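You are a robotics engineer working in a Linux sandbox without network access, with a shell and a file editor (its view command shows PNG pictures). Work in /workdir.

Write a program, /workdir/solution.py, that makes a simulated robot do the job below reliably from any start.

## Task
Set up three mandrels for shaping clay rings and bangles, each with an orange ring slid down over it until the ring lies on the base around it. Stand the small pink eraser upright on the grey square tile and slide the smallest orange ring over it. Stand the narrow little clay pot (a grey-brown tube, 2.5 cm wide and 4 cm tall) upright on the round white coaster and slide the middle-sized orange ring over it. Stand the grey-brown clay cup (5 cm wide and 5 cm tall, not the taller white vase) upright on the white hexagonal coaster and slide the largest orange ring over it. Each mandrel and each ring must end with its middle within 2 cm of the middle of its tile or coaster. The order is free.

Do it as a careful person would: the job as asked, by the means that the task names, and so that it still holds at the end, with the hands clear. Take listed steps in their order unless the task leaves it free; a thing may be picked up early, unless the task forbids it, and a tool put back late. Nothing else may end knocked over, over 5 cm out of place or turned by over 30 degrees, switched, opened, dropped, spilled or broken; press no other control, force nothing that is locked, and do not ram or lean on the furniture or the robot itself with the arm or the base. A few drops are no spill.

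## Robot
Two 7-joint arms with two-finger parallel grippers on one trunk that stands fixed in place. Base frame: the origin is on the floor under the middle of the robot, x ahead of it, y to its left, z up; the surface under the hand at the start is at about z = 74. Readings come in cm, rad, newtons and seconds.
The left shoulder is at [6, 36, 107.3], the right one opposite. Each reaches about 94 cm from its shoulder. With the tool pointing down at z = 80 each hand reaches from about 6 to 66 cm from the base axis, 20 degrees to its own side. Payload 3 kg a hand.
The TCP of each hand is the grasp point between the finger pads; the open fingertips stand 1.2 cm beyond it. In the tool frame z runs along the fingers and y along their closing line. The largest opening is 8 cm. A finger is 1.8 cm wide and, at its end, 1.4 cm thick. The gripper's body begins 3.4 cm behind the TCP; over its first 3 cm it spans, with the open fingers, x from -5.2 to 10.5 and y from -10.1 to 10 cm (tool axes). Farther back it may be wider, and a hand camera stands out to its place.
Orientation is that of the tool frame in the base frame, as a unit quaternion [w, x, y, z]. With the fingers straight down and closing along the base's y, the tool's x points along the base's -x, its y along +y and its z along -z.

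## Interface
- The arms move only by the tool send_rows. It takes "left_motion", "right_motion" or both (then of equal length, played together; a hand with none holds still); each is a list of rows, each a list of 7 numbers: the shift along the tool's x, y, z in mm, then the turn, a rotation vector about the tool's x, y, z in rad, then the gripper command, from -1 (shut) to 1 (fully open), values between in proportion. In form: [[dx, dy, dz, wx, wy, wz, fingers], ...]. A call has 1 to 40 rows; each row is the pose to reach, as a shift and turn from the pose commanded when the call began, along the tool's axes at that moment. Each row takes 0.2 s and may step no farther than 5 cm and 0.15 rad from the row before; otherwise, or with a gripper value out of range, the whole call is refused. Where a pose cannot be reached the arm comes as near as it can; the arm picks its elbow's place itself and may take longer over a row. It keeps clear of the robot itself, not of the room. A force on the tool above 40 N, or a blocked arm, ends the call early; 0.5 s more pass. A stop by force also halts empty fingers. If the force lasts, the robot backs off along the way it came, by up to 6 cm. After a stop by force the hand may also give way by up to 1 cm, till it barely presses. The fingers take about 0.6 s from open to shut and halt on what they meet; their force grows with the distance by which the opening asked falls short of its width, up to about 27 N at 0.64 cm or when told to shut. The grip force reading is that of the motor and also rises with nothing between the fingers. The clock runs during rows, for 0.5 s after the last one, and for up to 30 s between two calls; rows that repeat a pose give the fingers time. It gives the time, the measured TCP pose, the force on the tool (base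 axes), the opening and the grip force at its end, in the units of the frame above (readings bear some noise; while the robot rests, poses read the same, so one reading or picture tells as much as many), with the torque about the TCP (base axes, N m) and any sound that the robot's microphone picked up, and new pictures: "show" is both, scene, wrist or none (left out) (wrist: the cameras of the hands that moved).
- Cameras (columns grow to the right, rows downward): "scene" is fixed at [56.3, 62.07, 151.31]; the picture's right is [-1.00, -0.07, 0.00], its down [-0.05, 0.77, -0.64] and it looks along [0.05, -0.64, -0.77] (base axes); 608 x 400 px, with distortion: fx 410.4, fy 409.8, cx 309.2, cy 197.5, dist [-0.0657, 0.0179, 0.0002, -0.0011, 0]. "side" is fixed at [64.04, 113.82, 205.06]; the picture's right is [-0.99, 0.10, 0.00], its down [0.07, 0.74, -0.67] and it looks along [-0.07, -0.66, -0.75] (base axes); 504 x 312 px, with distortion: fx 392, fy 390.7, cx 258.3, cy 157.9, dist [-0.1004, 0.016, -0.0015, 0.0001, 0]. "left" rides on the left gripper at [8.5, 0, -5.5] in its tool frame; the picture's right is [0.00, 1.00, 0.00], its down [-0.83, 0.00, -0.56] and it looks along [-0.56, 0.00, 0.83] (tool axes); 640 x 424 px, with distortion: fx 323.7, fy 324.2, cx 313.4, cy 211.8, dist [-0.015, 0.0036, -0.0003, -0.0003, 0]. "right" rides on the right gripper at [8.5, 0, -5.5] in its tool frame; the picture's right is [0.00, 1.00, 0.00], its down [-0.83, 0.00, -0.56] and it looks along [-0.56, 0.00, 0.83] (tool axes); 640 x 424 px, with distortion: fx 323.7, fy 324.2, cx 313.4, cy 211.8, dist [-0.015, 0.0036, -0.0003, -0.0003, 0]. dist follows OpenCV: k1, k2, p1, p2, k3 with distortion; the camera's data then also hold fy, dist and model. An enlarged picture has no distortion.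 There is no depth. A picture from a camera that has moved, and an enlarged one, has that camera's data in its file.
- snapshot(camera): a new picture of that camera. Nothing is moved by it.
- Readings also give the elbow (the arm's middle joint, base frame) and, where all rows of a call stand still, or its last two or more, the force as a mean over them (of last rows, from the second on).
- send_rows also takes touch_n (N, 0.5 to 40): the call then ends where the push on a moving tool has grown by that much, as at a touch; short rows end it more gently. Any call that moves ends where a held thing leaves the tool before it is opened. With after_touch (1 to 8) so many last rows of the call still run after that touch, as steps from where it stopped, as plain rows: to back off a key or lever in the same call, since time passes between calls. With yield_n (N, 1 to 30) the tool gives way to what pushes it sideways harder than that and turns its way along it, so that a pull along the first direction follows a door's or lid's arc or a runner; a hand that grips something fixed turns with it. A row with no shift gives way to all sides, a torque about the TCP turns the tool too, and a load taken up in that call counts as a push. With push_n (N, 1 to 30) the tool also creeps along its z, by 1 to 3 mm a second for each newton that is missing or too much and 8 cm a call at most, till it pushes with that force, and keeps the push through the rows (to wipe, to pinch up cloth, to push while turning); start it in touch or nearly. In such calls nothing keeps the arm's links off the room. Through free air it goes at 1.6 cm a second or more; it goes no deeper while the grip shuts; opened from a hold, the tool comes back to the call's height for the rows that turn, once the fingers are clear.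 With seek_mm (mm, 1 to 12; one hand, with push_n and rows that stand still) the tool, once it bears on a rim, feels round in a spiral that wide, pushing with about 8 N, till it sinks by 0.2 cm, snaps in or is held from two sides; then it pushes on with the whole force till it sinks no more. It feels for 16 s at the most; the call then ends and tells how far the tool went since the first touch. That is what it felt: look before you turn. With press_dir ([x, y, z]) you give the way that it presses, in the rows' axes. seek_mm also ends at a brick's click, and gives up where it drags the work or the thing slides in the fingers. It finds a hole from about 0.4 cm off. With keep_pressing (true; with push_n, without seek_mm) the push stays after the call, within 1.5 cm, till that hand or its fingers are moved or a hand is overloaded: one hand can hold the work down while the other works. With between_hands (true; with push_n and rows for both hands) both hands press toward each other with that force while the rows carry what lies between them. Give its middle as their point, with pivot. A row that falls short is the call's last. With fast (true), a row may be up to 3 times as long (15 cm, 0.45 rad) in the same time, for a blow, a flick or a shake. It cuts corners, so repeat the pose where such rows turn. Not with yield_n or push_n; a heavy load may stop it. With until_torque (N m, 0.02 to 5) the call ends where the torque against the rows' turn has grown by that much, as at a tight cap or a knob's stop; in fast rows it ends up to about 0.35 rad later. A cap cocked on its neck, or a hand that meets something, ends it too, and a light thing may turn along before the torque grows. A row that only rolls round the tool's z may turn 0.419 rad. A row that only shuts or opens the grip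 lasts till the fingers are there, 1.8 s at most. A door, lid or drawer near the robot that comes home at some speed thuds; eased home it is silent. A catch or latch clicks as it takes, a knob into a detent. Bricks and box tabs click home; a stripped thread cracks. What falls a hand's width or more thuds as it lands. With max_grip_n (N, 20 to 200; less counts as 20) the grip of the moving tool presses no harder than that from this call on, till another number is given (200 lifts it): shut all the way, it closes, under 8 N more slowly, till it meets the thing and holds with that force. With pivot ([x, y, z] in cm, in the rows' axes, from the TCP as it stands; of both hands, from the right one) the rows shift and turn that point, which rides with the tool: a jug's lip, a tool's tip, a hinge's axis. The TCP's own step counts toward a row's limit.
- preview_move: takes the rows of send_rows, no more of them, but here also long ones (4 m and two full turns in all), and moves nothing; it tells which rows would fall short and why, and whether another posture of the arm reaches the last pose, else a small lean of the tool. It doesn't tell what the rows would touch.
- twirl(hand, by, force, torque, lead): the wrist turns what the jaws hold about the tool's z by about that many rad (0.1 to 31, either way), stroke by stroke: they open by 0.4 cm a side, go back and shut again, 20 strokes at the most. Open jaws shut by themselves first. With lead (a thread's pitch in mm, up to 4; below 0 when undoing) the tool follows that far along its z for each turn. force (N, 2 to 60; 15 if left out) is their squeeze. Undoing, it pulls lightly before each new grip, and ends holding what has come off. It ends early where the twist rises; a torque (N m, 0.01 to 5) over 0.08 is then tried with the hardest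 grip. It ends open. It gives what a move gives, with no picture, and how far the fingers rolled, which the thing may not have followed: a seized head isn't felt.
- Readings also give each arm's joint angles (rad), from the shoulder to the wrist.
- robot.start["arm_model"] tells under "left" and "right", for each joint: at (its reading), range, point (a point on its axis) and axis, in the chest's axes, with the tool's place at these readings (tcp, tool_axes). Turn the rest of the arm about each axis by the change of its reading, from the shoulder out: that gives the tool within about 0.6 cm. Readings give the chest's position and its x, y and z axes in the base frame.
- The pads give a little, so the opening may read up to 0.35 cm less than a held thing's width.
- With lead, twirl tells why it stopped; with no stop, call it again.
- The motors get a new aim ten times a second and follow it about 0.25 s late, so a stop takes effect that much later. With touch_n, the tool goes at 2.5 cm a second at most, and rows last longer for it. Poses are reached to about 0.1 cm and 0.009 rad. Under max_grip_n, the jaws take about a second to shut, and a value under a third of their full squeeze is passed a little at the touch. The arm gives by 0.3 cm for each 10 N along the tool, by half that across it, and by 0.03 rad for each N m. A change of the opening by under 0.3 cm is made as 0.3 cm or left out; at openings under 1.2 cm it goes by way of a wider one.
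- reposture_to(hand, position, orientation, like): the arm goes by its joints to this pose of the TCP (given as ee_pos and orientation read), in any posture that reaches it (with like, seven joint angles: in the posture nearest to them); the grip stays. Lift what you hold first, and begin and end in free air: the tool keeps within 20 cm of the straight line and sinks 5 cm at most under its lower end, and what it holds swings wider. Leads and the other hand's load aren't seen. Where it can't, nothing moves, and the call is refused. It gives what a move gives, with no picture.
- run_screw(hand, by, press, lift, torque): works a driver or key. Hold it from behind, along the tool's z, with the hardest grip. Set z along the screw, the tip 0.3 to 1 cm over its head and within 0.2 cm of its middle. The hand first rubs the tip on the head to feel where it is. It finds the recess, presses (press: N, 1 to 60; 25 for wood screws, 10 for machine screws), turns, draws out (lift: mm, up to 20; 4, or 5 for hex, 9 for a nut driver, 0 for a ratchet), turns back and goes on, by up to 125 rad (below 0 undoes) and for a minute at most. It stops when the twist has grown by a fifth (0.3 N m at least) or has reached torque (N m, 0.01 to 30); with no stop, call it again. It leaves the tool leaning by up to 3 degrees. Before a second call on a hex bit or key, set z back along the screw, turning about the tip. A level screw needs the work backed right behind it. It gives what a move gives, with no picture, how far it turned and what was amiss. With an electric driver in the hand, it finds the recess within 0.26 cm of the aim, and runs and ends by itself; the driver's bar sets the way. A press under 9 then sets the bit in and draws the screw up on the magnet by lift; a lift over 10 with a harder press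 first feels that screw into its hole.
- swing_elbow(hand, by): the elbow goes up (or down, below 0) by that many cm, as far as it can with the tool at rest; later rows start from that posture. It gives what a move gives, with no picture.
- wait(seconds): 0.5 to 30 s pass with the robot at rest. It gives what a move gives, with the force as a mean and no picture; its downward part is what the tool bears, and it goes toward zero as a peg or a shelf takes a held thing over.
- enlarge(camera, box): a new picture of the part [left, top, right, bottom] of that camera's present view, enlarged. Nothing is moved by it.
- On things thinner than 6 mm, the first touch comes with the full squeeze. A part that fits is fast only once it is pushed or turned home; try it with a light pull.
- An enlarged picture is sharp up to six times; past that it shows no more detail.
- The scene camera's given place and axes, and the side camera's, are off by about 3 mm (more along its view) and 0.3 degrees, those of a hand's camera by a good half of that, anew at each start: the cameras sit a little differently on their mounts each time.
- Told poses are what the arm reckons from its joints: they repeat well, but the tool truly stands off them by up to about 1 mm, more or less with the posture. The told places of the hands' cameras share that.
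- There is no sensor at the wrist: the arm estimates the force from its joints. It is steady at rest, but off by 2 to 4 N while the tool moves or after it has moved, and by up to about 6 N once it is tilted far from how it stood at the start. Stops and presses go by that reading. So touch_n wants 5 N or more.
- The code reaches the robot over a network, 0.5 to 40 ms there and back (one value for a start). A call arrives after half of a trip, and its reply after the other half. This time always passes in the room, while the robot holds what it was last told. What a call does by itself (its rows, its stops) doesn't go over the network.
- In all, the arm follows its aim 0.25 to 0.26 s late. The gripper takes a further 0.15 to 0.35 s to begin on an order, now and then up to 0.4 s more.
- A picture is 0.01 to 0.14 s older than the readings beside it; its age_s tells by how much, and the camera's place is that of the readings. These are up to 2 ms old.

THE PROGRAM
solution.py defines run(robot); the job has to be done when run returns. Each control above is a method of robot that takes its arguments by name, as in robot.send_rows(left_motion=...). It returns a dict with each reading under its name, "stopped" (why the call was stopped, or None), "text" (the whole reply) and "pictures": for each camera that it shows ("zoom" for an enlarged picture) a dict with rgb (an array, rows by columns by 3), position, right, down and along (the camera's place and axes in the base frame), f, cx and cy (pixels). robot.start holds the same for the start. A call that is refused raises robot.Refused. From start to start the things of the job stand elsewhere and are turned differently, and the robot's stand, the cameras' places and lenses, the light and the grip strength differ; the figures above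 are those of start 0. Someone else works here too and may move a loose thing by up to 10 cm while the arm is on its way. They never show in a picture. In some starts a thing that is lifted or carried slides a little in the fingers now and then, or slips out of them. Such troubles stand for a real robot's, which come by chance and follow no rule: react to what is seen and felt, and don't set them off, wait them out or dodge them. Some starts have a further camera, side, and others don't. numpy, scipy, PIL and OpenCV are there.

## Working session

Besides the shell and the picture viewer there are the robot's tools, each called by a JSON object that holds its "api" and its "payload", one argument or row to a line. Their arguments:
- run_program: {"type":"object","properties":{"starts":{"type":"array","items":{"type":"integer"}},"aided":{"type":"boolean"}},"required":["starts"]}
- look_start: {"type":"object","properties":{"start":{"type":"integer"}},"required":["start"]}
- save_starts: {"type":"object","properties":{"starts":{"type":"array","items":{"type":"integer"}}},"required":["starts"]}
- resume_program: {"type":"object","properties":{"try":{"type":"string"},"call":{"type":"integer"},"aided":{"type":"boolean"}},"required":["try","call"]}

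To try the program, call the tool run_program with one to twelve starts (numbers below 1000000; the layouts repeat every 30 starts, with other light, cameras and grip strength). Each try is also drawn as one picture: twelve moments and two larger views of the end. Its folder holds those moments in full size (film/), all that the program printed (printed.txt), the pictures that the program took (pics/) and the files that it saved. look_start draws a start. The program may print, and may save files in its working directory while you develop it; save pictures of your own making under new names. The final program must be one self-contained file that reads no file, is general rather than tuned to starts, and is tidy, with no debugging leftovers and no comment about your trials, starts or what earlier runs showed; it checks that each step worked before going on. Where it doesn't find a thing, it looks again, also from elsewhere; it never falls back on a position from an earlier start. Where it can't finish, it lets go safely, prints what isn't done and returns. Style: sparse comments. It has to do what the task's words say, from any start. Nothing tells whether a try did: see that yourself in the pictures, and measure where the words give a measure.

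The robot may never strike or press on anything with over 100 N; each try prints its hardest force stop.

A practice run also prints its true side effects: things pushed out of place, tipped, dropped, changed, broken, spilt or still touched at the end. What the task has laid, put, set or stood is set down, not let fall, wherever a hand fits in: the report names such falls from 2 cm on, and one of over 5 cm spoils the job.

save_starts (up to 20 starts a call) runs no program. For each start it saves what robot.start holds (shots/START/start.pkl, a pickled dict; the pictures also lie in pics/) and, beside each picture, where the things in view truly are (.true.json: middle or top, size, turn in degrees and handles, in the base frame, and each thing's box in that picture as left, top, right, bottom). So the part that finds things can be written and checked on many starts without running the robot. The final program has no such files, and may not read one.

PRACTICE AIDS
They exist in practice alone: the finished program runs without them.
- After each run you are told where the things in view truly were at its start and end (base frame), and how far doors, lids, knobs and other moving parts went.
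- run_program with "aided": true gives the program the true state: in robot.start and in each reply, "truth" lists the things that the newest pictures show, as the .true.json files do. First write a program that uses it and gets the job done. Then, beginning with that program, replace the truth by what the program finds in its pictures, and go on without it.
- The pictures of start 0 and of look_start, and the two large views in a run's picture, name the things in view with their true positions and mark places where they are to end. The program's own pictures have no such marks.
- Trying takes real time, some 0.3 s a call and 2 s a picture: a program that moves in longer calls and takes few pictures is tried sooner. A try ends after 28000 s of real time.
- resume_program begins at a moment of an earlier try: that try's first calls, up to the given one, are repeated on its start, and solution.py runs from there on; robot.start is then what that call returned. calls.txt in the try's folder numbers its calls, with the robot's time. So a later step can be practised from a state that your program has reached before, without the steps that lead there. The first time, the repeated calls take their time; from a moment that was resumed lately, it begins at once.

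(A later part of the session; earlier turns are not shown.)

View /workdir/dev/m1.png

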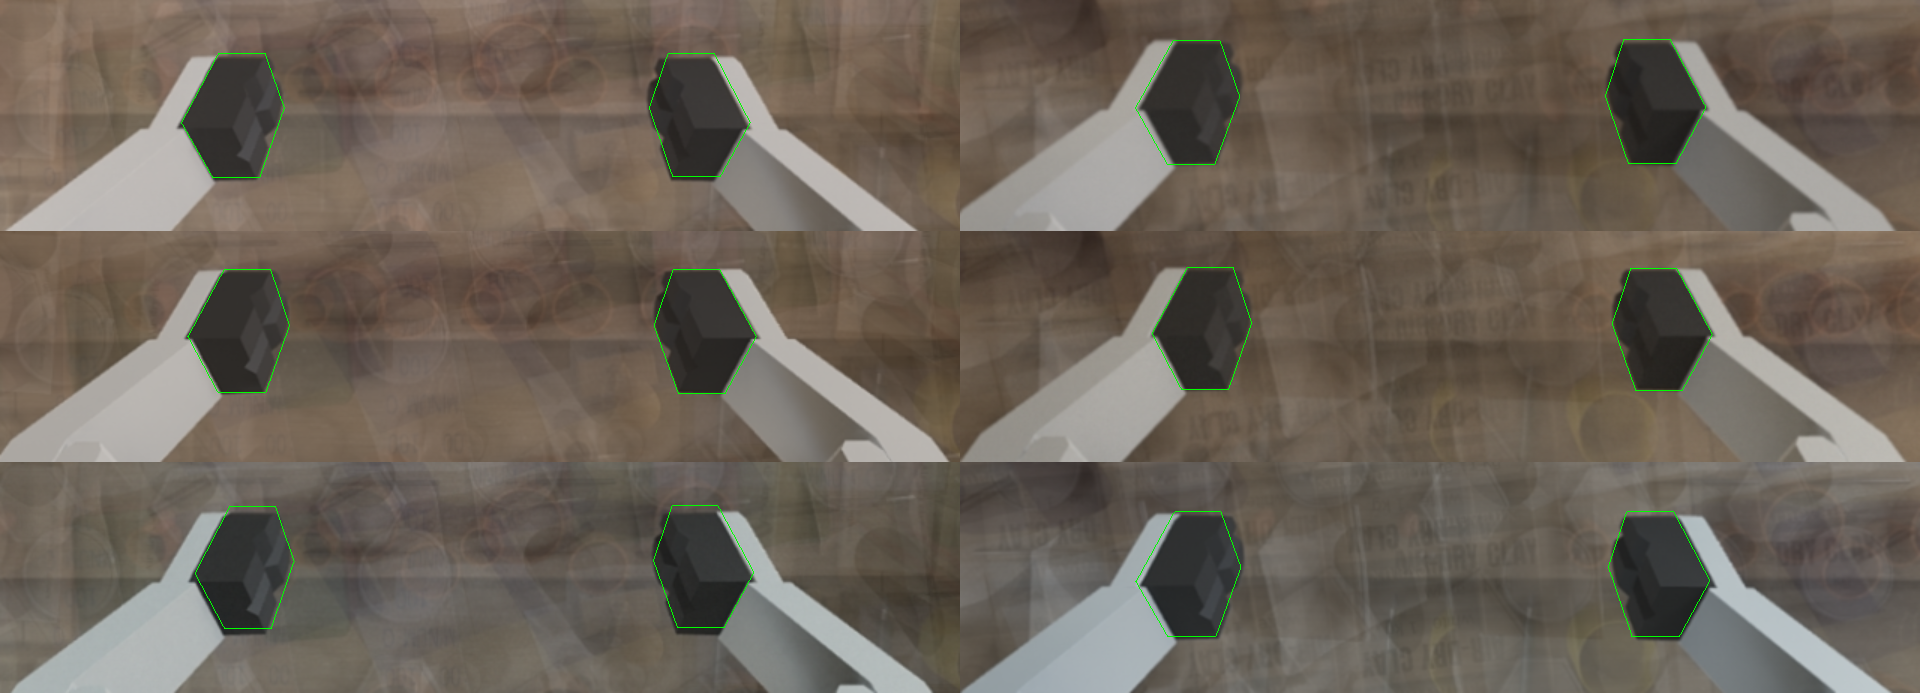

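```bash
cd /workdir && ls dev dev/src && wc -l dev/src/*.py && cat dev/src/a_head.py dev/src/b_view.py dev/src/bb_find.py
```

```text
dev:
D0.pkl
D12.pkl
D13.pkl
D16.pkl
D25.pkl
D26.pkl
D29.pkl
D4.pkl
D5.pkl
D7.pkl
D8.pkl
D9.pkl
__pycache__
base.py
build.py
cache
core.py
edge.py
harness.py
ik_test.py
m1.png
m2.png
m3.png
ml.py
mont.py
off.py
probe_flap.py
probe_grip.py
probe_hand.py
probe_survey.py
src
st1.py
st2.py
summ.py
summ.txt
summ2.py
t2.py
t3.py
t_cal.py
t_depth.py
t_fing.py
t_fit.py
t_hand.py
t_plan.py
t_prof.py
t_prof2.py
t_room.py
t_true.py
truth.py
vis.py
wrapper.py

dev/src:
a_head.py
b_view.py
bb_find.py
c_room.py
d_arm.py
e_plan.py
f_job.py
  166 dev/src/a_head.py
  153 dev/src/b_view.py
   85 dev/src/bb_find.py
   93 dev/src/c_room.py
  139 dev/src/d_arm.py
  190 dev/src/e_plan.py
  181 dev/src/f_job.py
 1007 total
"""Stand three mandrels on their bases and slide an orange ring down over each.

Lengths are in cm. A pose is [x, y, z, yaw, tilt] in the base frame, angles in degrees: the jaws
close along a level line, and a positive tilt raises the side that carries the hand camera.
"""
import itertools
from dataclasses import dataclass, field, replace

import cv2
import numpy as np
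from scipy import ndimage, optimize
from scipy.spatial.transform import Rotation

TABLE = 74.0
BENCH_DEPTH = 44.0
WALL_GAP = 5.0
UP = np.array([0.0, 0.0, 1.0])
PAD = np.array([0.0, 0.0, 0.35])
HANDS = ('left', 'right')
SIDE = {'left': 1, 'right': -1}


@dataclass(frozen=True)
class Kind:
    """Profile: (radius, level) up the outside. Tint: log of red and of blue over green, less the bench's."""
    label: str
    profile: tuple
    tint: tuple
    bore: float = 0.0
    grip_depth: float = 0.0
    corners: int = 0

    @property
    def radius(self):
        return max(self.profile)[0]

    @property
    def height(self):
        return self.profile[-1][1]

    @property
    def red(self):
        return self.tint[0] > 0.15


ORANGE, CLAY, WHITE = (0.4, -0.2), (-0.03, 0.08), (-0.12, 0.2)
KINDS = {
    'eraser': Kind('pink eraser', ((0.72, 0), (0.85, 0.8), (0.85, 1.7), (0.68, 2.15), (0.3, 2.4)), (0.3, 0), 0, 0.85),
    'pot': Kind('clay pot', ((1.08, 0), (1.25, 3.3), (1.2, 4.0)), CLAY, 0.9, 1.1),
    'cup': Kind('clay cup', ((2.3, 0), (2.5, 4.8), (2.45, 5.1)), CLAY, 2.05, 1.3),
    'small': Kind('smallest ring', ((1.7, 0), (1.7, 2)), ORANGE, 1.42, 0.5),
    'middle': Kind('middle-sized ring', ((2.4, 0), (2.4, 2)), ORANGE, 2.15, 0.5),
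    'large': Kind('largest ring', ((3.2, 0), (3.2, 2)), ORANGE, 2.95, 0.25),
    'tile': Kind('square tile', ((4.85, 0), (4.85, 0.7)), CLAY, corners=4),
    'round': Kind('round coaster', ((3.8, 0), (3.8, 0.7)), WHITE),
    'hex': Kind('hexagonal coaster', ((3.85, 0), (3.85, 0.7)), WHITE, corners=6),
}
SETS = (('tile', 'eraser', 'small'), ('round', 'pot', 'middle'), ('hex', 'cup', 'large'))
BASES, MANDRELS, RINGS = zip(*SETS)


class Trouble(Exception):
    """A step went wrong in a way that looking and planning again may mend."""


@dataclass
class Thing:
    name: str
    centre: np.ndarray
    axes: np.ndarray = field(default_factory=lambda: np.eye(3))

    @property
    def axis(self):
        return self.axes[:, 2]

    @property
    def kind(self):
        return KINDS[self.name]

    @property
    def upright(self):
        return self.axis[2] > 0.97

    @property
    def rise(self):
        """Height of the middle over the lowest point."""
        steep = min(abs(self.axis[2]), 1.0)
        return steep * self.kind.height / 2 + np.sqrt(1 - steep ** 2) * self.kind.radius

    @property
    def top(self):
        return self.centre[2] + self.rise

    @property
    def foot(self):
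        return self.centre[2] - self.rise

    def apart(self, other):
        return np.linalg.norm(self.centre[:2] - other.centre[:2])

    def distance(self, points):
        local = (points - self.centre) @ self.axes
        across, over = np.hypot(local[..., 0], local[..., 1]), abs(local[..., 2]) - self.kind.height / 2
        out = across - self.kind.radius
        if self.name in RINGS:
            out = np.maximum(out, self.kind.bore - across)
        return np.hypot(np.maximum(out, 0), np.maximum(over, 0)) + np.minimum(np.maximum(out, over), 0)

    def circle(self, radius, level, count=32):
        """The corners of a loop round the axis, at a level over the foot."""
        angle = np.linspace(0, 2 * np.pi, self.kind.corners or count, endpoint=False)
        local = np.column_stack([radius * np.cos(angle), radius * np.sin(angle), 0 * angle + level - self.kind.height / 2])
        return self.centre + local @ self.axes.T

    def carried(self, origin, axes):
        return Thing(self.name, origin + axes @ self.centre, axes @ self.axes)

    def relative(self, origin, axes):
        return Thing(self.name, (self.centre - origin) @ axes, axes.T @ self.axes)


def turning(vector):
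    return Rotation.from_rotvec(vector).as_matrix()


def standing(name, spot, floor=TABLE, turn=0.0):
    return Thing(name, np.array([spot[0], spot[1], floor + KINDS[name].height / 2]), turning(turn * UP))


def lying(name, spot, floor=TABLE, turn=0.0):
    return Thing(name, np.array([spot[0], spot[1], floor + KINDS[name].radius]), turning(turn * UP) @ turning([0, np.pi / 2, 0]))


def unit(vector):
    return vector / (np.linalg.norm(vector, axis=-1, keepdims=True) + 1e-9)


def camera_side(yaw):
    yaw = np.radians(yaw)
    return np.stack([-np.cos(yaw), -np.sin(yaw), np.zeros_like(yaw)], -1)


def tool_axes(poses):
    side, tilt = camera_side(poses[..., 3]), np.radians(poses[..., 4:])
    x, z = side * np.cos(tilt) + UP * np.sin(tilt), side * np.sin(tilt) - UP * np.cos(tilt)
    return np.stack([x, np.cross(z, x), z], -1)


def to_base(poses, points):
    return poses[..., None, :3] + points @ np.swapaxes(tool_axes(poses), -1, -2)


def shifted(poses, shift):
    poses = poses + np.zeros(np.shape(shift)[:-1] + (5,))
    poses[..., :3] += shift
    return poses


def between(first, last, count):
    return np.linspace(*np.broadcast_arrays(first, last), count, axis=-2)


def grid(*axes):
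    return np.array(list(itertools.product(*axes)), float)


def edge_cues(log, free, sigma):
    """Three complex maps: the doubled angle of any edge, and the ways in which redness and brightness grow."""
    log = cv2.GaussianBlur(log, (0, 0), sigma)
    slope = (cv2.Sobel(log, -1, 1, 0) + 1j * cv2.Sobel(log, -1, 0, 1)) * np.float32(np.hypot(sigma, 1) / 8)
    light, red, blue = slope.mean(-1), slope[..., 0] - slope[..., 1], slope[..., 2] - slope[..., 1]
    strength = np.sqrt(abs(light) ** 2 + abs(red) ** 2 + abs(blue) ** 2) + 1e-6
    cues = [(light ** 2 + red ** 2 + blue ** 2) / (strength * (strength + 0.06)), red / (abs(red) + 0.04), light / (abs(light) + 0.12)]
    return (np.array(cues) * free).astype(np.complex64)[..., None].view(np.float32)


class View:
    """An undistorted picture, its camera, and a mask that leaves out the fingers."""

    def __init__(self, picture, eye):
        self.lens = np.array([[picture['f'], 0, picture['cx']],
                              [0, picture.get('fy', picture['f']), picture['cy']], [0, 0, 1]])
        self.rgb = cv2.undistort(picture['rgb'], self.lens, np.array(picture.get('dist', [0.0] * 5)))
        self.eye = eye
        self.matrix = self.lens @ np.array([picture['right'], picture['down'], picture['along']])
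        self.free = np.pad(np.ones(np.subtract(self.rgb.shape[:2], 6), np.uint8), 3)
        self.log = np.log(self.rgb.astype(np.float32) + 10)
        self.wood, self.cue_maps = np.zeros(2), {}

    def project(self, points):
        image = (points - self.eye) @ self.matrix.T
        return image[..., :2] / np.maximum(image[..., 2:], 1e-3)

    def sample(self, image, points):
        return cv2.remap(image, self.project(points).astype(np.float32), None, cv2.INTER_LINEAR)

    def cues(self, point, blur):
        """Edge cues at a scale of about so many cm at this point."""
        pixels = blur * self.lens[0, 0] / ((point - self.eye) @ self.matrix[2])
        sigma = 2 ** np.clip(np.rint(np.log2(pixels)), 0, 3)
        if sigma not in self.cue_maps:
            self.cue_maps[sigma] = edge_cues(self.log, self.free, sigma)
        return self.cue_maps[sigma]

    def plane(self, z):
        """Homography from (x, y) at this height to the picture."""
        return np.column_stack([self.matrix[:, :2], self.matrix @ (z * UP - self.eye)])

    def hide(self, points):
        cv2.fillConvexPoly(self.free, cv2.convexHull(self.project(points).astype(np.int32)), 0)

    def hide_fingers(self, origin, axes, width):
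        sections = ((1.4, -0.15, 1.6), (-0.7, -0.15, 1.7), (-2.3, 0.7, 2.9), (-3.6, 0.7, 2.9))
        for side, pair in itertools.product((-1, 1), zip(sections, sections[1:])):
            corners = [[x, side * (width / 2 + y), z] for z, *span in pair for y in span for x in (-1.15, 1.15)]
            self.hide(origin + np.array(corners) @ axes.T)
        return self

    def from_above(self, image, z, corner, shape, cell):
        """An image of this view laid out on a level plane, rows along x and columns along y."""
        cells = np.array([[0, cell, corner[0]], [cell, 0, corner[1]], [0, 0, 1]])
        return cv2.warpPerspective(image, self.plane(z) @ cells, (int(shape[1]), int(shape[0])),
                                   flags=cv2.INTER_LINEAR | cv2.WARP_INVERSE_MAP)


def far_edge(views):
    """The x where the warm wood of the bench gives way to the grey wall."""
    corner, shape, cell = (45.0, -40.0), (325, 450), 0.2
    steps, seen = 0.0, 75.0
    for view in views:
        warmth = view.from_above(view.log[..., 0] - view.log[..., 2], TABLE, corner, shape, cell)
        warmth = ndimage.gaussian_filter(warmth, (0.8, 7))
        free = ndimage.binary_erosion(view.from_above(view.free, TABLE, corner, shape, cell), iterations=5)[2:-2]
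        steps = steps + (np.clip(warmth[:-4] - warmth[4:], -0.06, 0.06) * free).sum(1)
        seen = seen + free.sum(1)
    return corner[0] + (np.argmax(steps / seen) + 3.5) * cell


class Stereo:
    """Heights of the surfaces in overlapping views, by a sweep of level planes at half size."""
    HALF = np.array([[0.5, 0, -0.25], [0, 0.5, -0.25], [0, 0, 1]])

    def __init__(self, views):
        self.views = views
        self.textures = [self.texture(view) for view in views]
        self.heights = [self.sweep(index) for index in range(len(views))]

    @staticmethod
    def texture(view):
        image = cv2.GaussianBlur(cv2.resize(view.log, None, fx=0.5, fy=0.5, interpolation=cv2.INTER_AREA), (0, 0), 0.6)
        free = cv2.erode(view.free, np.ones((3, 3)))[::2, ::2].astype(np.float32)

        def around(values):
            return cv2.GaussianBlur(values * free, (0, 0), 2.5) / (cv2.GaussianBlur(free, (0, 0), 2.5) + 1e-3)

        detail = image.mean(-1) - around(image.mean(-1))
        warmth = image[..., 0] - image[..., 2]
        return np.dstack([detail * free / np.sqrt(around(detail ** 2) + 0.012 ** 2), warmth - np.median(warmth), free])

    def sweep(self, index):
        view, own = self.views[index], self.textures[index]
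        over = view.eye[2] - TABLE
        levels = view.eye[2] - 1 / np.linspace(1 / (over + 1), 1 / (over - 20), 90)
        near = np.argsort([np.linalg.norm(other.eye - view.eye) for other in self.views])[1:6]
        costs = []
        for z in levels:
            back = np.linalg.inv(self.HALF @ view.plane(z))
            best = second = np.full(own.shape[:2], 0.75, np.float32)
            for other in near:
                warped = cv2.warpPerspective(self.textures[other], self.HALF @ self.views[other].plane(z) @ back,
                                             own.shape[1::-1], flags=cv2.INTER_LINEAR | cv2.WARP_INVERSE_MAP)
                error = cv2.absdiff(warped, own)
                cost = np.minimum(error[..., 0], 1.5) * 0.8 + np.minimum(error[..., 1] * 1.5, 0.4)
                cost = cv2.blur(np.where(warped[..., 2] * own[..., 2] > 0.99, cost, np.float32(0.75)), (5, 5))
                best, second = np.minimum(best, cost), np.minimum(second, np.maximum(best, cost))
            costs.append((best + second) / 2)
        costs = np.stack(costs, -1)
        choice = self.smoothed(costs).argmin(-1)
        matched = (np.take_along_axis(costs, choice[..., None], -1)[..., 0] < 0.62) & (own[..., 2] > 0)
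        heights = levels[choice]
        bias = np.median(heights[matched & (abs(heights - TABLE) < 0.95)]) - TABLE
        return np.where(matched, heights - bias * ((view.eye[2] - heights) / over) ** 2, np.nan)

    @staticmethod
    def smoothed(costs, step=0.08, jump=1.2):
        """Semi-global matching along the four picture directions."""
        total = np.zeros_like(costs)
        for axis, way in itertools.product((0, 1), (1, -1)):
            run = np.zeros_like(np.moveaxis(costs, axis, 0)[0])
            for line, sums in zip(np.moveaxis(costs, axis, 0)[::way], np.moveaxis(total, axis, 0)[::way]):
                run -= run.min(-1, keepdims=True)
                best = np.minimum(run, jump)
                best[:, 1:] = np.minimum(best[:, 1:], run[:, :-1] + step)
                best[:, :-1] = np.minimum(best[:, :-1], run[:, 1:] + step)
                run = line + best
                sums += run
        return total

    def votes(self, points):
        """How many views see a surface at each point, and how many see through it."""
        agree = through = 0
        for view, heights in zip(self.views, self.heights):
            column, row = np.clip(np.rint(view.project(points) / 2 - 0.25), 0, np.subtract(heights.shape[::-1], 1)).astype(int).T
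            above = points[:, 2] - heights[row, column]
            agree, through = agree + (abs(above) < 0.7), through + (above > 1.5)
        return agree, through

    def points(self, front):
        found = []
        for view, heights in zip(self.views, self.heights):
            row, column = np.nonzero(np.isfinite(heights))
            rays = np.column_stack([column * 2 + 0.5, row * 2 + 0.5, np.ones(len(row))]) @ np.linalg.inv(view.matrix).T
            points = view.eye + rays * ((heights[row, column] - view.eye[2]) / rays[:, 2])[:, None]
            points = points[view.eye[0] + rays[:, 0] * (TABLE - view.eye[2]) / rays[:, 2] > front]
            agree, through = self.votes(points)
            found.append(points[(agree > 2) & (through < 0.7 * agree) | (agree == 2) & (through == 0) & (points[:, 2] > TABLE + 10)])
        return np.vstack(found)


ANY, RED, DARK = range(3)


def edge_points(loop, flat, cue, count):
    """Evenly spread points on a loop, and the weights that match a cue which holds inside it."""
    loop, flat = np.vstack([loop, loop[:1]]), np.append(flat, flat[:1], 0) @ [1, 1j]
    steps = np.diff(flat)
    along = np.append(0, abs(steps).cumsum())
    marks = (np.arange(count) + 0.5) * along[-1] / count
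    outward = -1j * np.sign((flat[:-1].conj() * steps).imag.sum()) * np.exp(1j * np.angle(steps[np.searchsorted(along, marks) - 1]))
    weights = (outward ** 2, -outward, outward)[cue]
    return np.column_stack([np.interp(marks, along, values) for values in loop.T]), np.column_stack([weights.real, weights.imag])


class Outline:
    """The edges that a thing should show in a view, less what is out of the picture or hidden."""

    def __init__(self, thing, view, others):
        self.thing, self.view = thing, view
        corners = np.vstack([thing.circle(*step) for step in thing.kind.profile])
        hull = cv2.convexHull(view.project(corners).astype(np.float32), returnPoints=False)[:, 0]
        loops = [(corners[hull], RED if thing.kind.red else ANY, 48)]
        if thing.kind.bore and unit(view.eye - thing.centre - thing.axis * thing.kind.height / 2) @ thing.axis > 0.15:
            loops.append((thing.circle(thing.kind.bore, thing.kind.height), DARK if thing.name in MANDRELS else ANY, 32))
        self.parts, self.count = [], 0
        for loop, cue, count in loops:
            points, weights = edge_points(loop, view.project(loop), cue, count)
            shown = view.sample(view.free, points[None])[0] > 0
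            rays = points[:, None] + unit(view.eye - points)[:, None] * np.geomspace(0.3, 16, 70)[:, None]
            for other in others:
                shown &= other.distance(rays).min(1) > 0.1
            if shown.any():
                self.parts.append((points[shown] - thing.centre, weights[shown], cue))
                self.count += shown.sum()
        self.share = self.count / sum(count for *_, count in loops)

    def match(self, centres, turns, blur):
        """Summed edge evidence for the thing moved to each centre and turned by each matrix."""
        cues = self.view.cues(self.thing.centre, blur)
        return sum((self.view.sample(cues[cue], centres[:, None] + points @ np.swapaxes(turns, 1, 2)) * weights).sum((1, 2))
                   for points, weights, cue in self.parts)

    def tint(self):
        points, kind = self.parts[0][0], self.thing.kind
        inward = 1 - 0.15 / kind.radius if self.thing.name in RINGS else 0.8
        log = self.view.sample(self.view.log, self.thing.centre + inward * points[None])[0]
        return np.median(log[:, ::2] - log[:, 1:2], 0) - self.view.wood


def outlines(thing, views, others):
    ahead = [view for view in views if unit(thing.centre - view.eye) @ view.matrix[2] > 0.6]
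    near = [other for other in others if other.distance(thing.centre) < 16]
    return [outline for outline in (Outline(thing, view, near) for view in ahead) if outline.share > 0.25]


def fit(guess, views, others, spread, hinge=UP, stiffness=(0, 0, 0.3, 0)):
    """Moves and turns a thing to where its outlines match best, from a coarse scale to a fine one."""
    random, thing = np.random.default_rng(0), guess
    move, cover = np.zeros(4), np.diag(np.square(spread))
    for blur in (0.16, 0.08, 0.04):
        seen = outlines(thing, views, others)
        if not seen:
            break
        turned = move[3]
        for _ in range(3):
            trials = random.multivariate_normal(move, cover, 300)
            centres, turns = guess.centre + trials[:, :3], turning((trials[:, 3:] - turned) * hinge)
            match = sum(outline.match(centres, turns, blur) for outline in seen) / sum(outline.count for outline in seen)
            best = trials[np.argsort(match - trials ** 2 @ stiffness)[-20:]]
            move, cover = best.mean(0), 2 * np.cov(best.T)
        cover += np.diag(np.square(np.minimum(spread, [blur / 2] * 3 + [blur / 4])))
        thing = Thing(guess.name, guess.centre + move[:3], turning(move[3] * hinge) @ guess.axes)
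    return thing


def evidence(thing, views, others):
    """How well the edges match in the better half of the views, and the colour there."""
    seen = outlines(thing, views, others)
    if not seen:
        return 0.0, np.zeros(2)
    match = np.array([outline.match(thing.centre[None], np.eye(3)[None], 0.04)[0] / outline.count for outline in seen])
    better = np.nonzero(match >= np.median(match))[0]
    return match[better].mean(), np.median([seen[index].tint() for index in better], 0)
```

```bash
cd /workdir && cat dev/src/c_room.py dev/src/d_arm.py
```

```text
class Carton:
    """The open cardboard box, whose flaps overhang the bench."""
    SIZE = np.array([12.1, 6.8, 12.4])
    FLAP = 6.75
    FLAPS = (((0, 1, 0), 78), ((0, -1, 0), 26), ((-1, 0, 0), 22), ((1, 0, 0), 48))

    def __init__(self, x, y, turn):
        self.origin, self.axes = np.array([x, y, TABLE]), Rotation.from_euler('z', turn).as_matrix()
        self.flaps = []
        for out, angle in self.FLAPS:
            out, across, angle = np.array(out), np.cross(out, UP), np.radians(angle)
            along = out * np.sin(angle) + UP * np.cos(angle)
            middle = out * (self.SIZE - 0.15) + UP * (self.SIZE[2] - 0.3 * abs(out[0])) + along * self.FLAP / 2
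            axes = self.axes @ np.column_stack([along, across, np.cross(along, across)])
            self.flaps.append((self.origin + self.axes @ middle, axes, np.array([self.FLAP / 2, abs(across) @ self.SIZE - 0.15, 0.15])))

    def distance(self, points):
        slabs = [(self.origin, self.axes, self.SIZE)] + self.flaps
        return np.min([np.linalg.norm(np.maximum(abs((points - middle) @ axes) - half, 0), axis=-1) for middle, axes, half in slabs], 0)

    def flap_points(self, count):
        spread = grid(np.linspace(-1, 1, count), np.linspace(-1, 1, count), [0])
        return [middle + spread * half @ axes.T for middle, axes, half in self.flaps]


class Room:
    """Distance fields to the clutter, the wall and the things of the job."""
    CELL = 0.5
    SHAPE = (128, 256, 60)

    def __init__(self, edge, stereo, points, carton, things):
        self.edge = edge
        self.corner = np.array([edge - 56, -64, TABLE])
        self.cells = self.corner + self.CELL * np.moveaxis(np.indices(self.SHAPE, np.float32), 0, -1)
        x, z = points[:, 0] - edge, points[:, 2] - TABLE
        points = points[(x > -BENCH_DEPTH) & (x < np.where(z > 7, WALL_GAP - 2, -1.5))]
        if carton:
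            points = points[carton.distance(points) > np.where(points[:, 2] > TABLE + 7, 3.0, 0.5)]
        count = np.zeros(self.SHAPE, np.float32)
        np.add.at(count, self.index(points), 1)
        density = ndimage.uniform_filter(count, 3)
        # Low clutter is the median height of a column; tall things may overhang what is seen under them.
        above = ndimage.uniform_filter(count[..., 9::-1].cumsum(-1)[..., ::-1], (3, 3, 1))
        low = (above > 0.5 * above[..., :1]) & (above > 3)
        self.flat = low[..., 0] & ~low[..., 1]
        low[..., :2] = low[..., 2:3]
        tall = (count > 0) & (density > 0.5)
        tall[..., :8] = False
        solid = np.maximum.accumulate(tall[..., ::-1], -1)[..., ::-1]
        hidden = solid & ~tall
        agree, through = stereo.votes(self.cells[hidden])
        solid[hidden] = through < 2 + agree
        solid[..., :4] = solid[..., 4:5]
        solid = ndimage.binary_opening(solid, np.ones((2, 2, 2)))
        solid[..., :10] |= low
        solid |= tall
        for thing in things:
            near = self.around(thing, 14)
            solid[near] &= thing.distance(self.cells[near]) > 1.3
        self.clutter = (ndimage.distance_transform_edt(~solid) * self.CELL).astype(np.float32)
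        if carton:
            self.clutter = np.minimum(self.clutter, carton.distance(self.cells), dtype=np.float32)
        self.field = self.clutter

    def index(self, points):
        cells = np.rint((points - self.corner) / self.CELL).astype(np.int32)
        return tuple(np.clip(cells[..., axis], 0, size - 1) for axis, size in enumerate(self.SHAPE))

    def around(self, thing, cells):
        return tuple(slice(max(middle - cells, 0), middle + cells) for middle in self.index(thing.centre))

    def furnish(self, things):
        self.field = self.clutter.copy()
        for thing in things:
            near = self.around(thing, 26)
            lenience = 0.6 if thing.name in BASES else 0.0
            self.field[near] = np.minimum(self.field[near], thing.distance(self.cells[near]) + lenience)

    def gap(self, points):
        cells = np.moveaxis((points - self.corner) / self.CELL, -1, 0)
        gap = ndimage.map_coordinates(self.field, cells, order=1, mode='nearest')
        return np.minimum(gap, self.to_wall(points))

    def to_wall(self, points):
        return self.edge + WALL_GAP - 0.3 - points[..., 0]

    def floor(self, reach):
        """For each column, the height from which up all is at least this far from anything."""
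        blocked = self.field < reach
        top = self.SHAPE[2] - blocked[..., ::-1].argmax(-1)
        return TABLE + np.maximum(blocked.any(-1) * top * self.CELL, reach)


# The left hand as spheres (x, y, z, radius) in the tool frame; the right one is its mirror image.
LEFT_HAND = np.vstack([
    grid((-1.3, 0, 1.3), np.linspace(-9.6, 9.6, 15), [-3.9], [0.5]),
    grid([0], np.linspace(-7.9, 7.9, 11), (-5.6, -7.3, -8.8), [2.2]),
    grid((-1, 1), (-1, 1), [-9.8], [2.2]),
    grid((-4.7, -3.5), (-1, 1), (-4.8, -6.3, -7.8), [0.5]),
    [(x, y, z, 0.5) for x, z in ((9.5, -5.3), (10.2, -6.5), (9, -7.4), (8.1, -6.1)) for y in (-0.8, 0.8)],
    [(x, 0, z, 0.5) for x, z in ((3.6, -9), (5, -8.3), (6.5, -7.5))],
    [(3.9 * np.cos(angle), 3.9 * np.sin(angle), -11.5, 0.5) for angle in np.radians(range(0, 360, 24))],
    grid((-1.3, 1.3), (4.5, 6.6), [-13], [2.2]),
    [(0, y, z, 0.5) for y, z in ((-5, -11.9), (-6.5, -11.9), (-8, -11.9), (-9.5, -11.1), (-9.7, -9.6))],
    grid([0], [0], (-14, -17, -20, -23, -26), [4.4]),
])
HAND_SHAPE = {hand: LEFT_HAND * [1, side, 1, 1] for hand, side in SIDE.items()}
WRIST_RADIUS = 6.0


def fingers(width, load=None):
    outline = ((0.3, 0.9), (1.1, 0.9), (0.3, 0.2), (1.1, 0.2), (1.3, -0.5), (1.8, -1.3), (2.3, -2.1), (2.3, -3.0))
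    points = [[x, side * (width / 2 + y), z] for x in (-0.6, 0.6) for side in (-1, 1) for y, z in outline]
    if load:
        for level in (0.3, load.kind.height - 0.3):
            points.extend(load.circle(load.kind.radius - 0.3, level, 10))
    return np.column_stack([points, np.full(len(points), 0.3)])


def upright_tilt(axis):
    """The hand's tilt at which an axis given in the tool frame points straight up."""
    return np.degrees(np.arctan2(axis[..., 0], -axis[..., 2]))


class Arm:
    """Predicts the joints along hand paths, by the least joint motion as the controller does."""

    def __init__(self, model, origin, axes):
        self.zero, self.limits = np.array(model['at']), np.array(model['range'])
        self.pivots = origin + np.array(model['point']) @ axes
        self.hinges = unit(np.array(model['axis']) @ axes)
        self.tcp = origin + np.array(model['tcp']) @ axes
        self.tool = (np.array(model['tool_axes']) @ axes).T

    def forward(self, joints):
        turn, shift, pivots, hinges = np.tile(np.eye(3), (len(joints), 1, 1)), 0.0, [], []
        for pivot, hinge, angle in zip(self.pivots, self.hinges, (joints - self.zero).T):
            pivots.append(turn @ pivot + shift)
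            hinges.append(turn @ hinge)
            turn = turn @ Rotation.from_rotvec(angle[:, None] * hinge).as_matrix()
            shift = pivots[-1] - turn @ pivot
        return turn @ self.tcp + shift, turn @ self.tool, np.stack(pivots, 1), np.stack(hinges, 1)

    def follow(self, joints, paths):
        """Strain, and the places of wrist and lower forearm, at each pose of each path."""
        joints = np.tile(joints, (len(paths), 1))
        place, axes, pivots, hinges = self.forward(joints)
        strains, wrists = [], []
        for poses in np.swapaxes(paths, 0, 1):
            twist = np.cross(axes, tool_axes(poses), axis=1).sum(2) / 2
            error = np.hstack([(poses[:, :3] - place) / 30, twist])
            motion = np.concatenate([np.cross(hinges, place[:, None] - pivots) / 30, hinges], 2)
            step = motion @ np.linalg.solve(np.swapaxes(motion, 1, 2) @ motion + 1e-3 * np.eye(6), error[..., None])
            joints = joints + np.clip(step[..., 0], -0.5, 0.5)
            place, axes, pivots, hinges = self.forward(joints)
            slack = np.minimum(joints - self.limits[:, 0], self.limits[:, 1] - joints)
            slack[:, 3] = np.minimum(slack[:, 3] + 0.05, (joints[:, 3] - 0.6) / 1.5)
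            miss = np.linalg.norm(place - poses[:, :3], axis=1)
            strains.append(20 * np.exp(np.minimum(-slack / 0.1, 4)).sum(1) + 20 * np.maximum(miss - 2, 0))
            wrists.append(pivots[:, 4:5] + np.array([[0], [0.25]]) * (pivots[:, 3:4] - pivots[:, 4:5]))
        return np.stack(strains, 1), np.stack(wrists, 1)


class Body:
    """The robot's arms, grippers and hand cameras."""

    def __init__(self, robot):
        self.robot, self.state = robot, dict(robot.start)
        chest = np.array(self.state['chest position']), np.array(self.state['chest axes'])
        self.arms = {hand: Arm(self.state['arm_model'][hand], *chest) for hand in HANDS}
        self.yaw = dict.fromkeys(HANDS, 0.0)
        self.asked = dict.fromkeys(HANDS, 8.0)
        self.mount = {hand: (self.state['pictures'][hand]['position'] - self.tool(hand)[0]) @ self.tool(hand)[1] for hand in HANDS}

    def tool(self, hand):
        turn = Rotation.from_quat(np.roll(self.state[hand + '_orientation'], -1))
        return np.array(self.state[hand + '_ee_pos']), turn.as_matrix()

    def pose(self, hand):
        origin, axes = self.tool(hand)
        yaw = np.degrees(np.arctan2(-axes[0, 1], axes[1, 1]))
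        return np.array([*origin, self.yaw[hand] + (yaw - self.yaw[hand] + 180) % 360 - 180, upright_tilt(axes[2])])

    def joints(self, hand):
        return np.array(self.state[hand + '_joint angles'])

    def width(self, hand):
        return self.state[hand + '_width']

    def rows(self, hand, poses):
        origin, axes = self.tool(hand)
        turns = Rotation.from_matrix(axes.T @ tool_axes(poses)).as_rotvec()
        return np.column_stack([(poses[:, :3] - origin) @ axes * 10, turns, np.full(len(poses), self.asked[hand] / 4 - 1)]).tolist()

    def send(self, paths, **guard):
        reply = self.robot.send_rows(**{hand + '_motion': self.rows(hand, poses) for hand, poses in paths.items()}, **guard)
        self.state.update(reply)
        for hand, poses in paths.items():
            self.yaw[hand] = poses[np.linalg.norm(tool_axes(poses) - self.tool(hand)[1], axis=(1, 2)).argmin(), 3]
        return reply['stopped']

    def move(self, paths, speed=3.5, **guard):
        """Follows a list of poses with each hand named, resting at sharp corners. False if it is stopped."""
        paths = {hand: np.vstack([self.pose(hand), path]) for hand, path in paths.items()}
        steps = np.array([np.diff(path, axis=0) for path in paths.values()])
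        lengths = np.linalg.norm(steps[..., :3], axis=-1)
        times = np.maximum(lengths / speed, np.linalg.norm(steps[..., 3:], axis=-1) / 7).max(0) + 1e-3
        bends = (unit(steps[:, 1:, :3]) * unit(steps[:, :-1, :3])).sum(-1)
        rests = np.append(1.5 * ((bends < 0.6) & (lengths[:, :-1] > 0.8)).any(0), 1.0) + 1e-3
        clock = np.append(0, np.column_stack([times, rests]).cumsum())
        ticks = np.linspace(0, clock[-1], int(clock[-1]) + 2)[1:]
        for part in np.array_split(ticks, len(ticks) // 25 + 1):
            rows = {hand: np.column_stack([np.interp(part, clock, np.repeat(values, 2)[1:]) for values in path.T])
                    for hand, path in paths.items()}
            if self.send(rows, **guard):
                return False
            if any(np.linalg.norm(self.pose(hand)[:3] - poses[-1, :3]) > 0.8 for hand, poses in rows.items()):
                raise Trouble('an arm fell short')
        return True

    def grip(self, hand, width):
        self.asked[hand] = width
        self.send({hand: np.tile(self.pose(hand), (3, 1))})

    def view(self, hand, picture):
        origin, axes = self.tool(hand)
        return View(picture, origin + axes @ self.mount[hand]).hide_fingers(origin, axes, self.width(hand))

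    def look(self, hand):
        return self.view(hand, self.robot.snapshot(camera=hand)['pictures'][hand])
```

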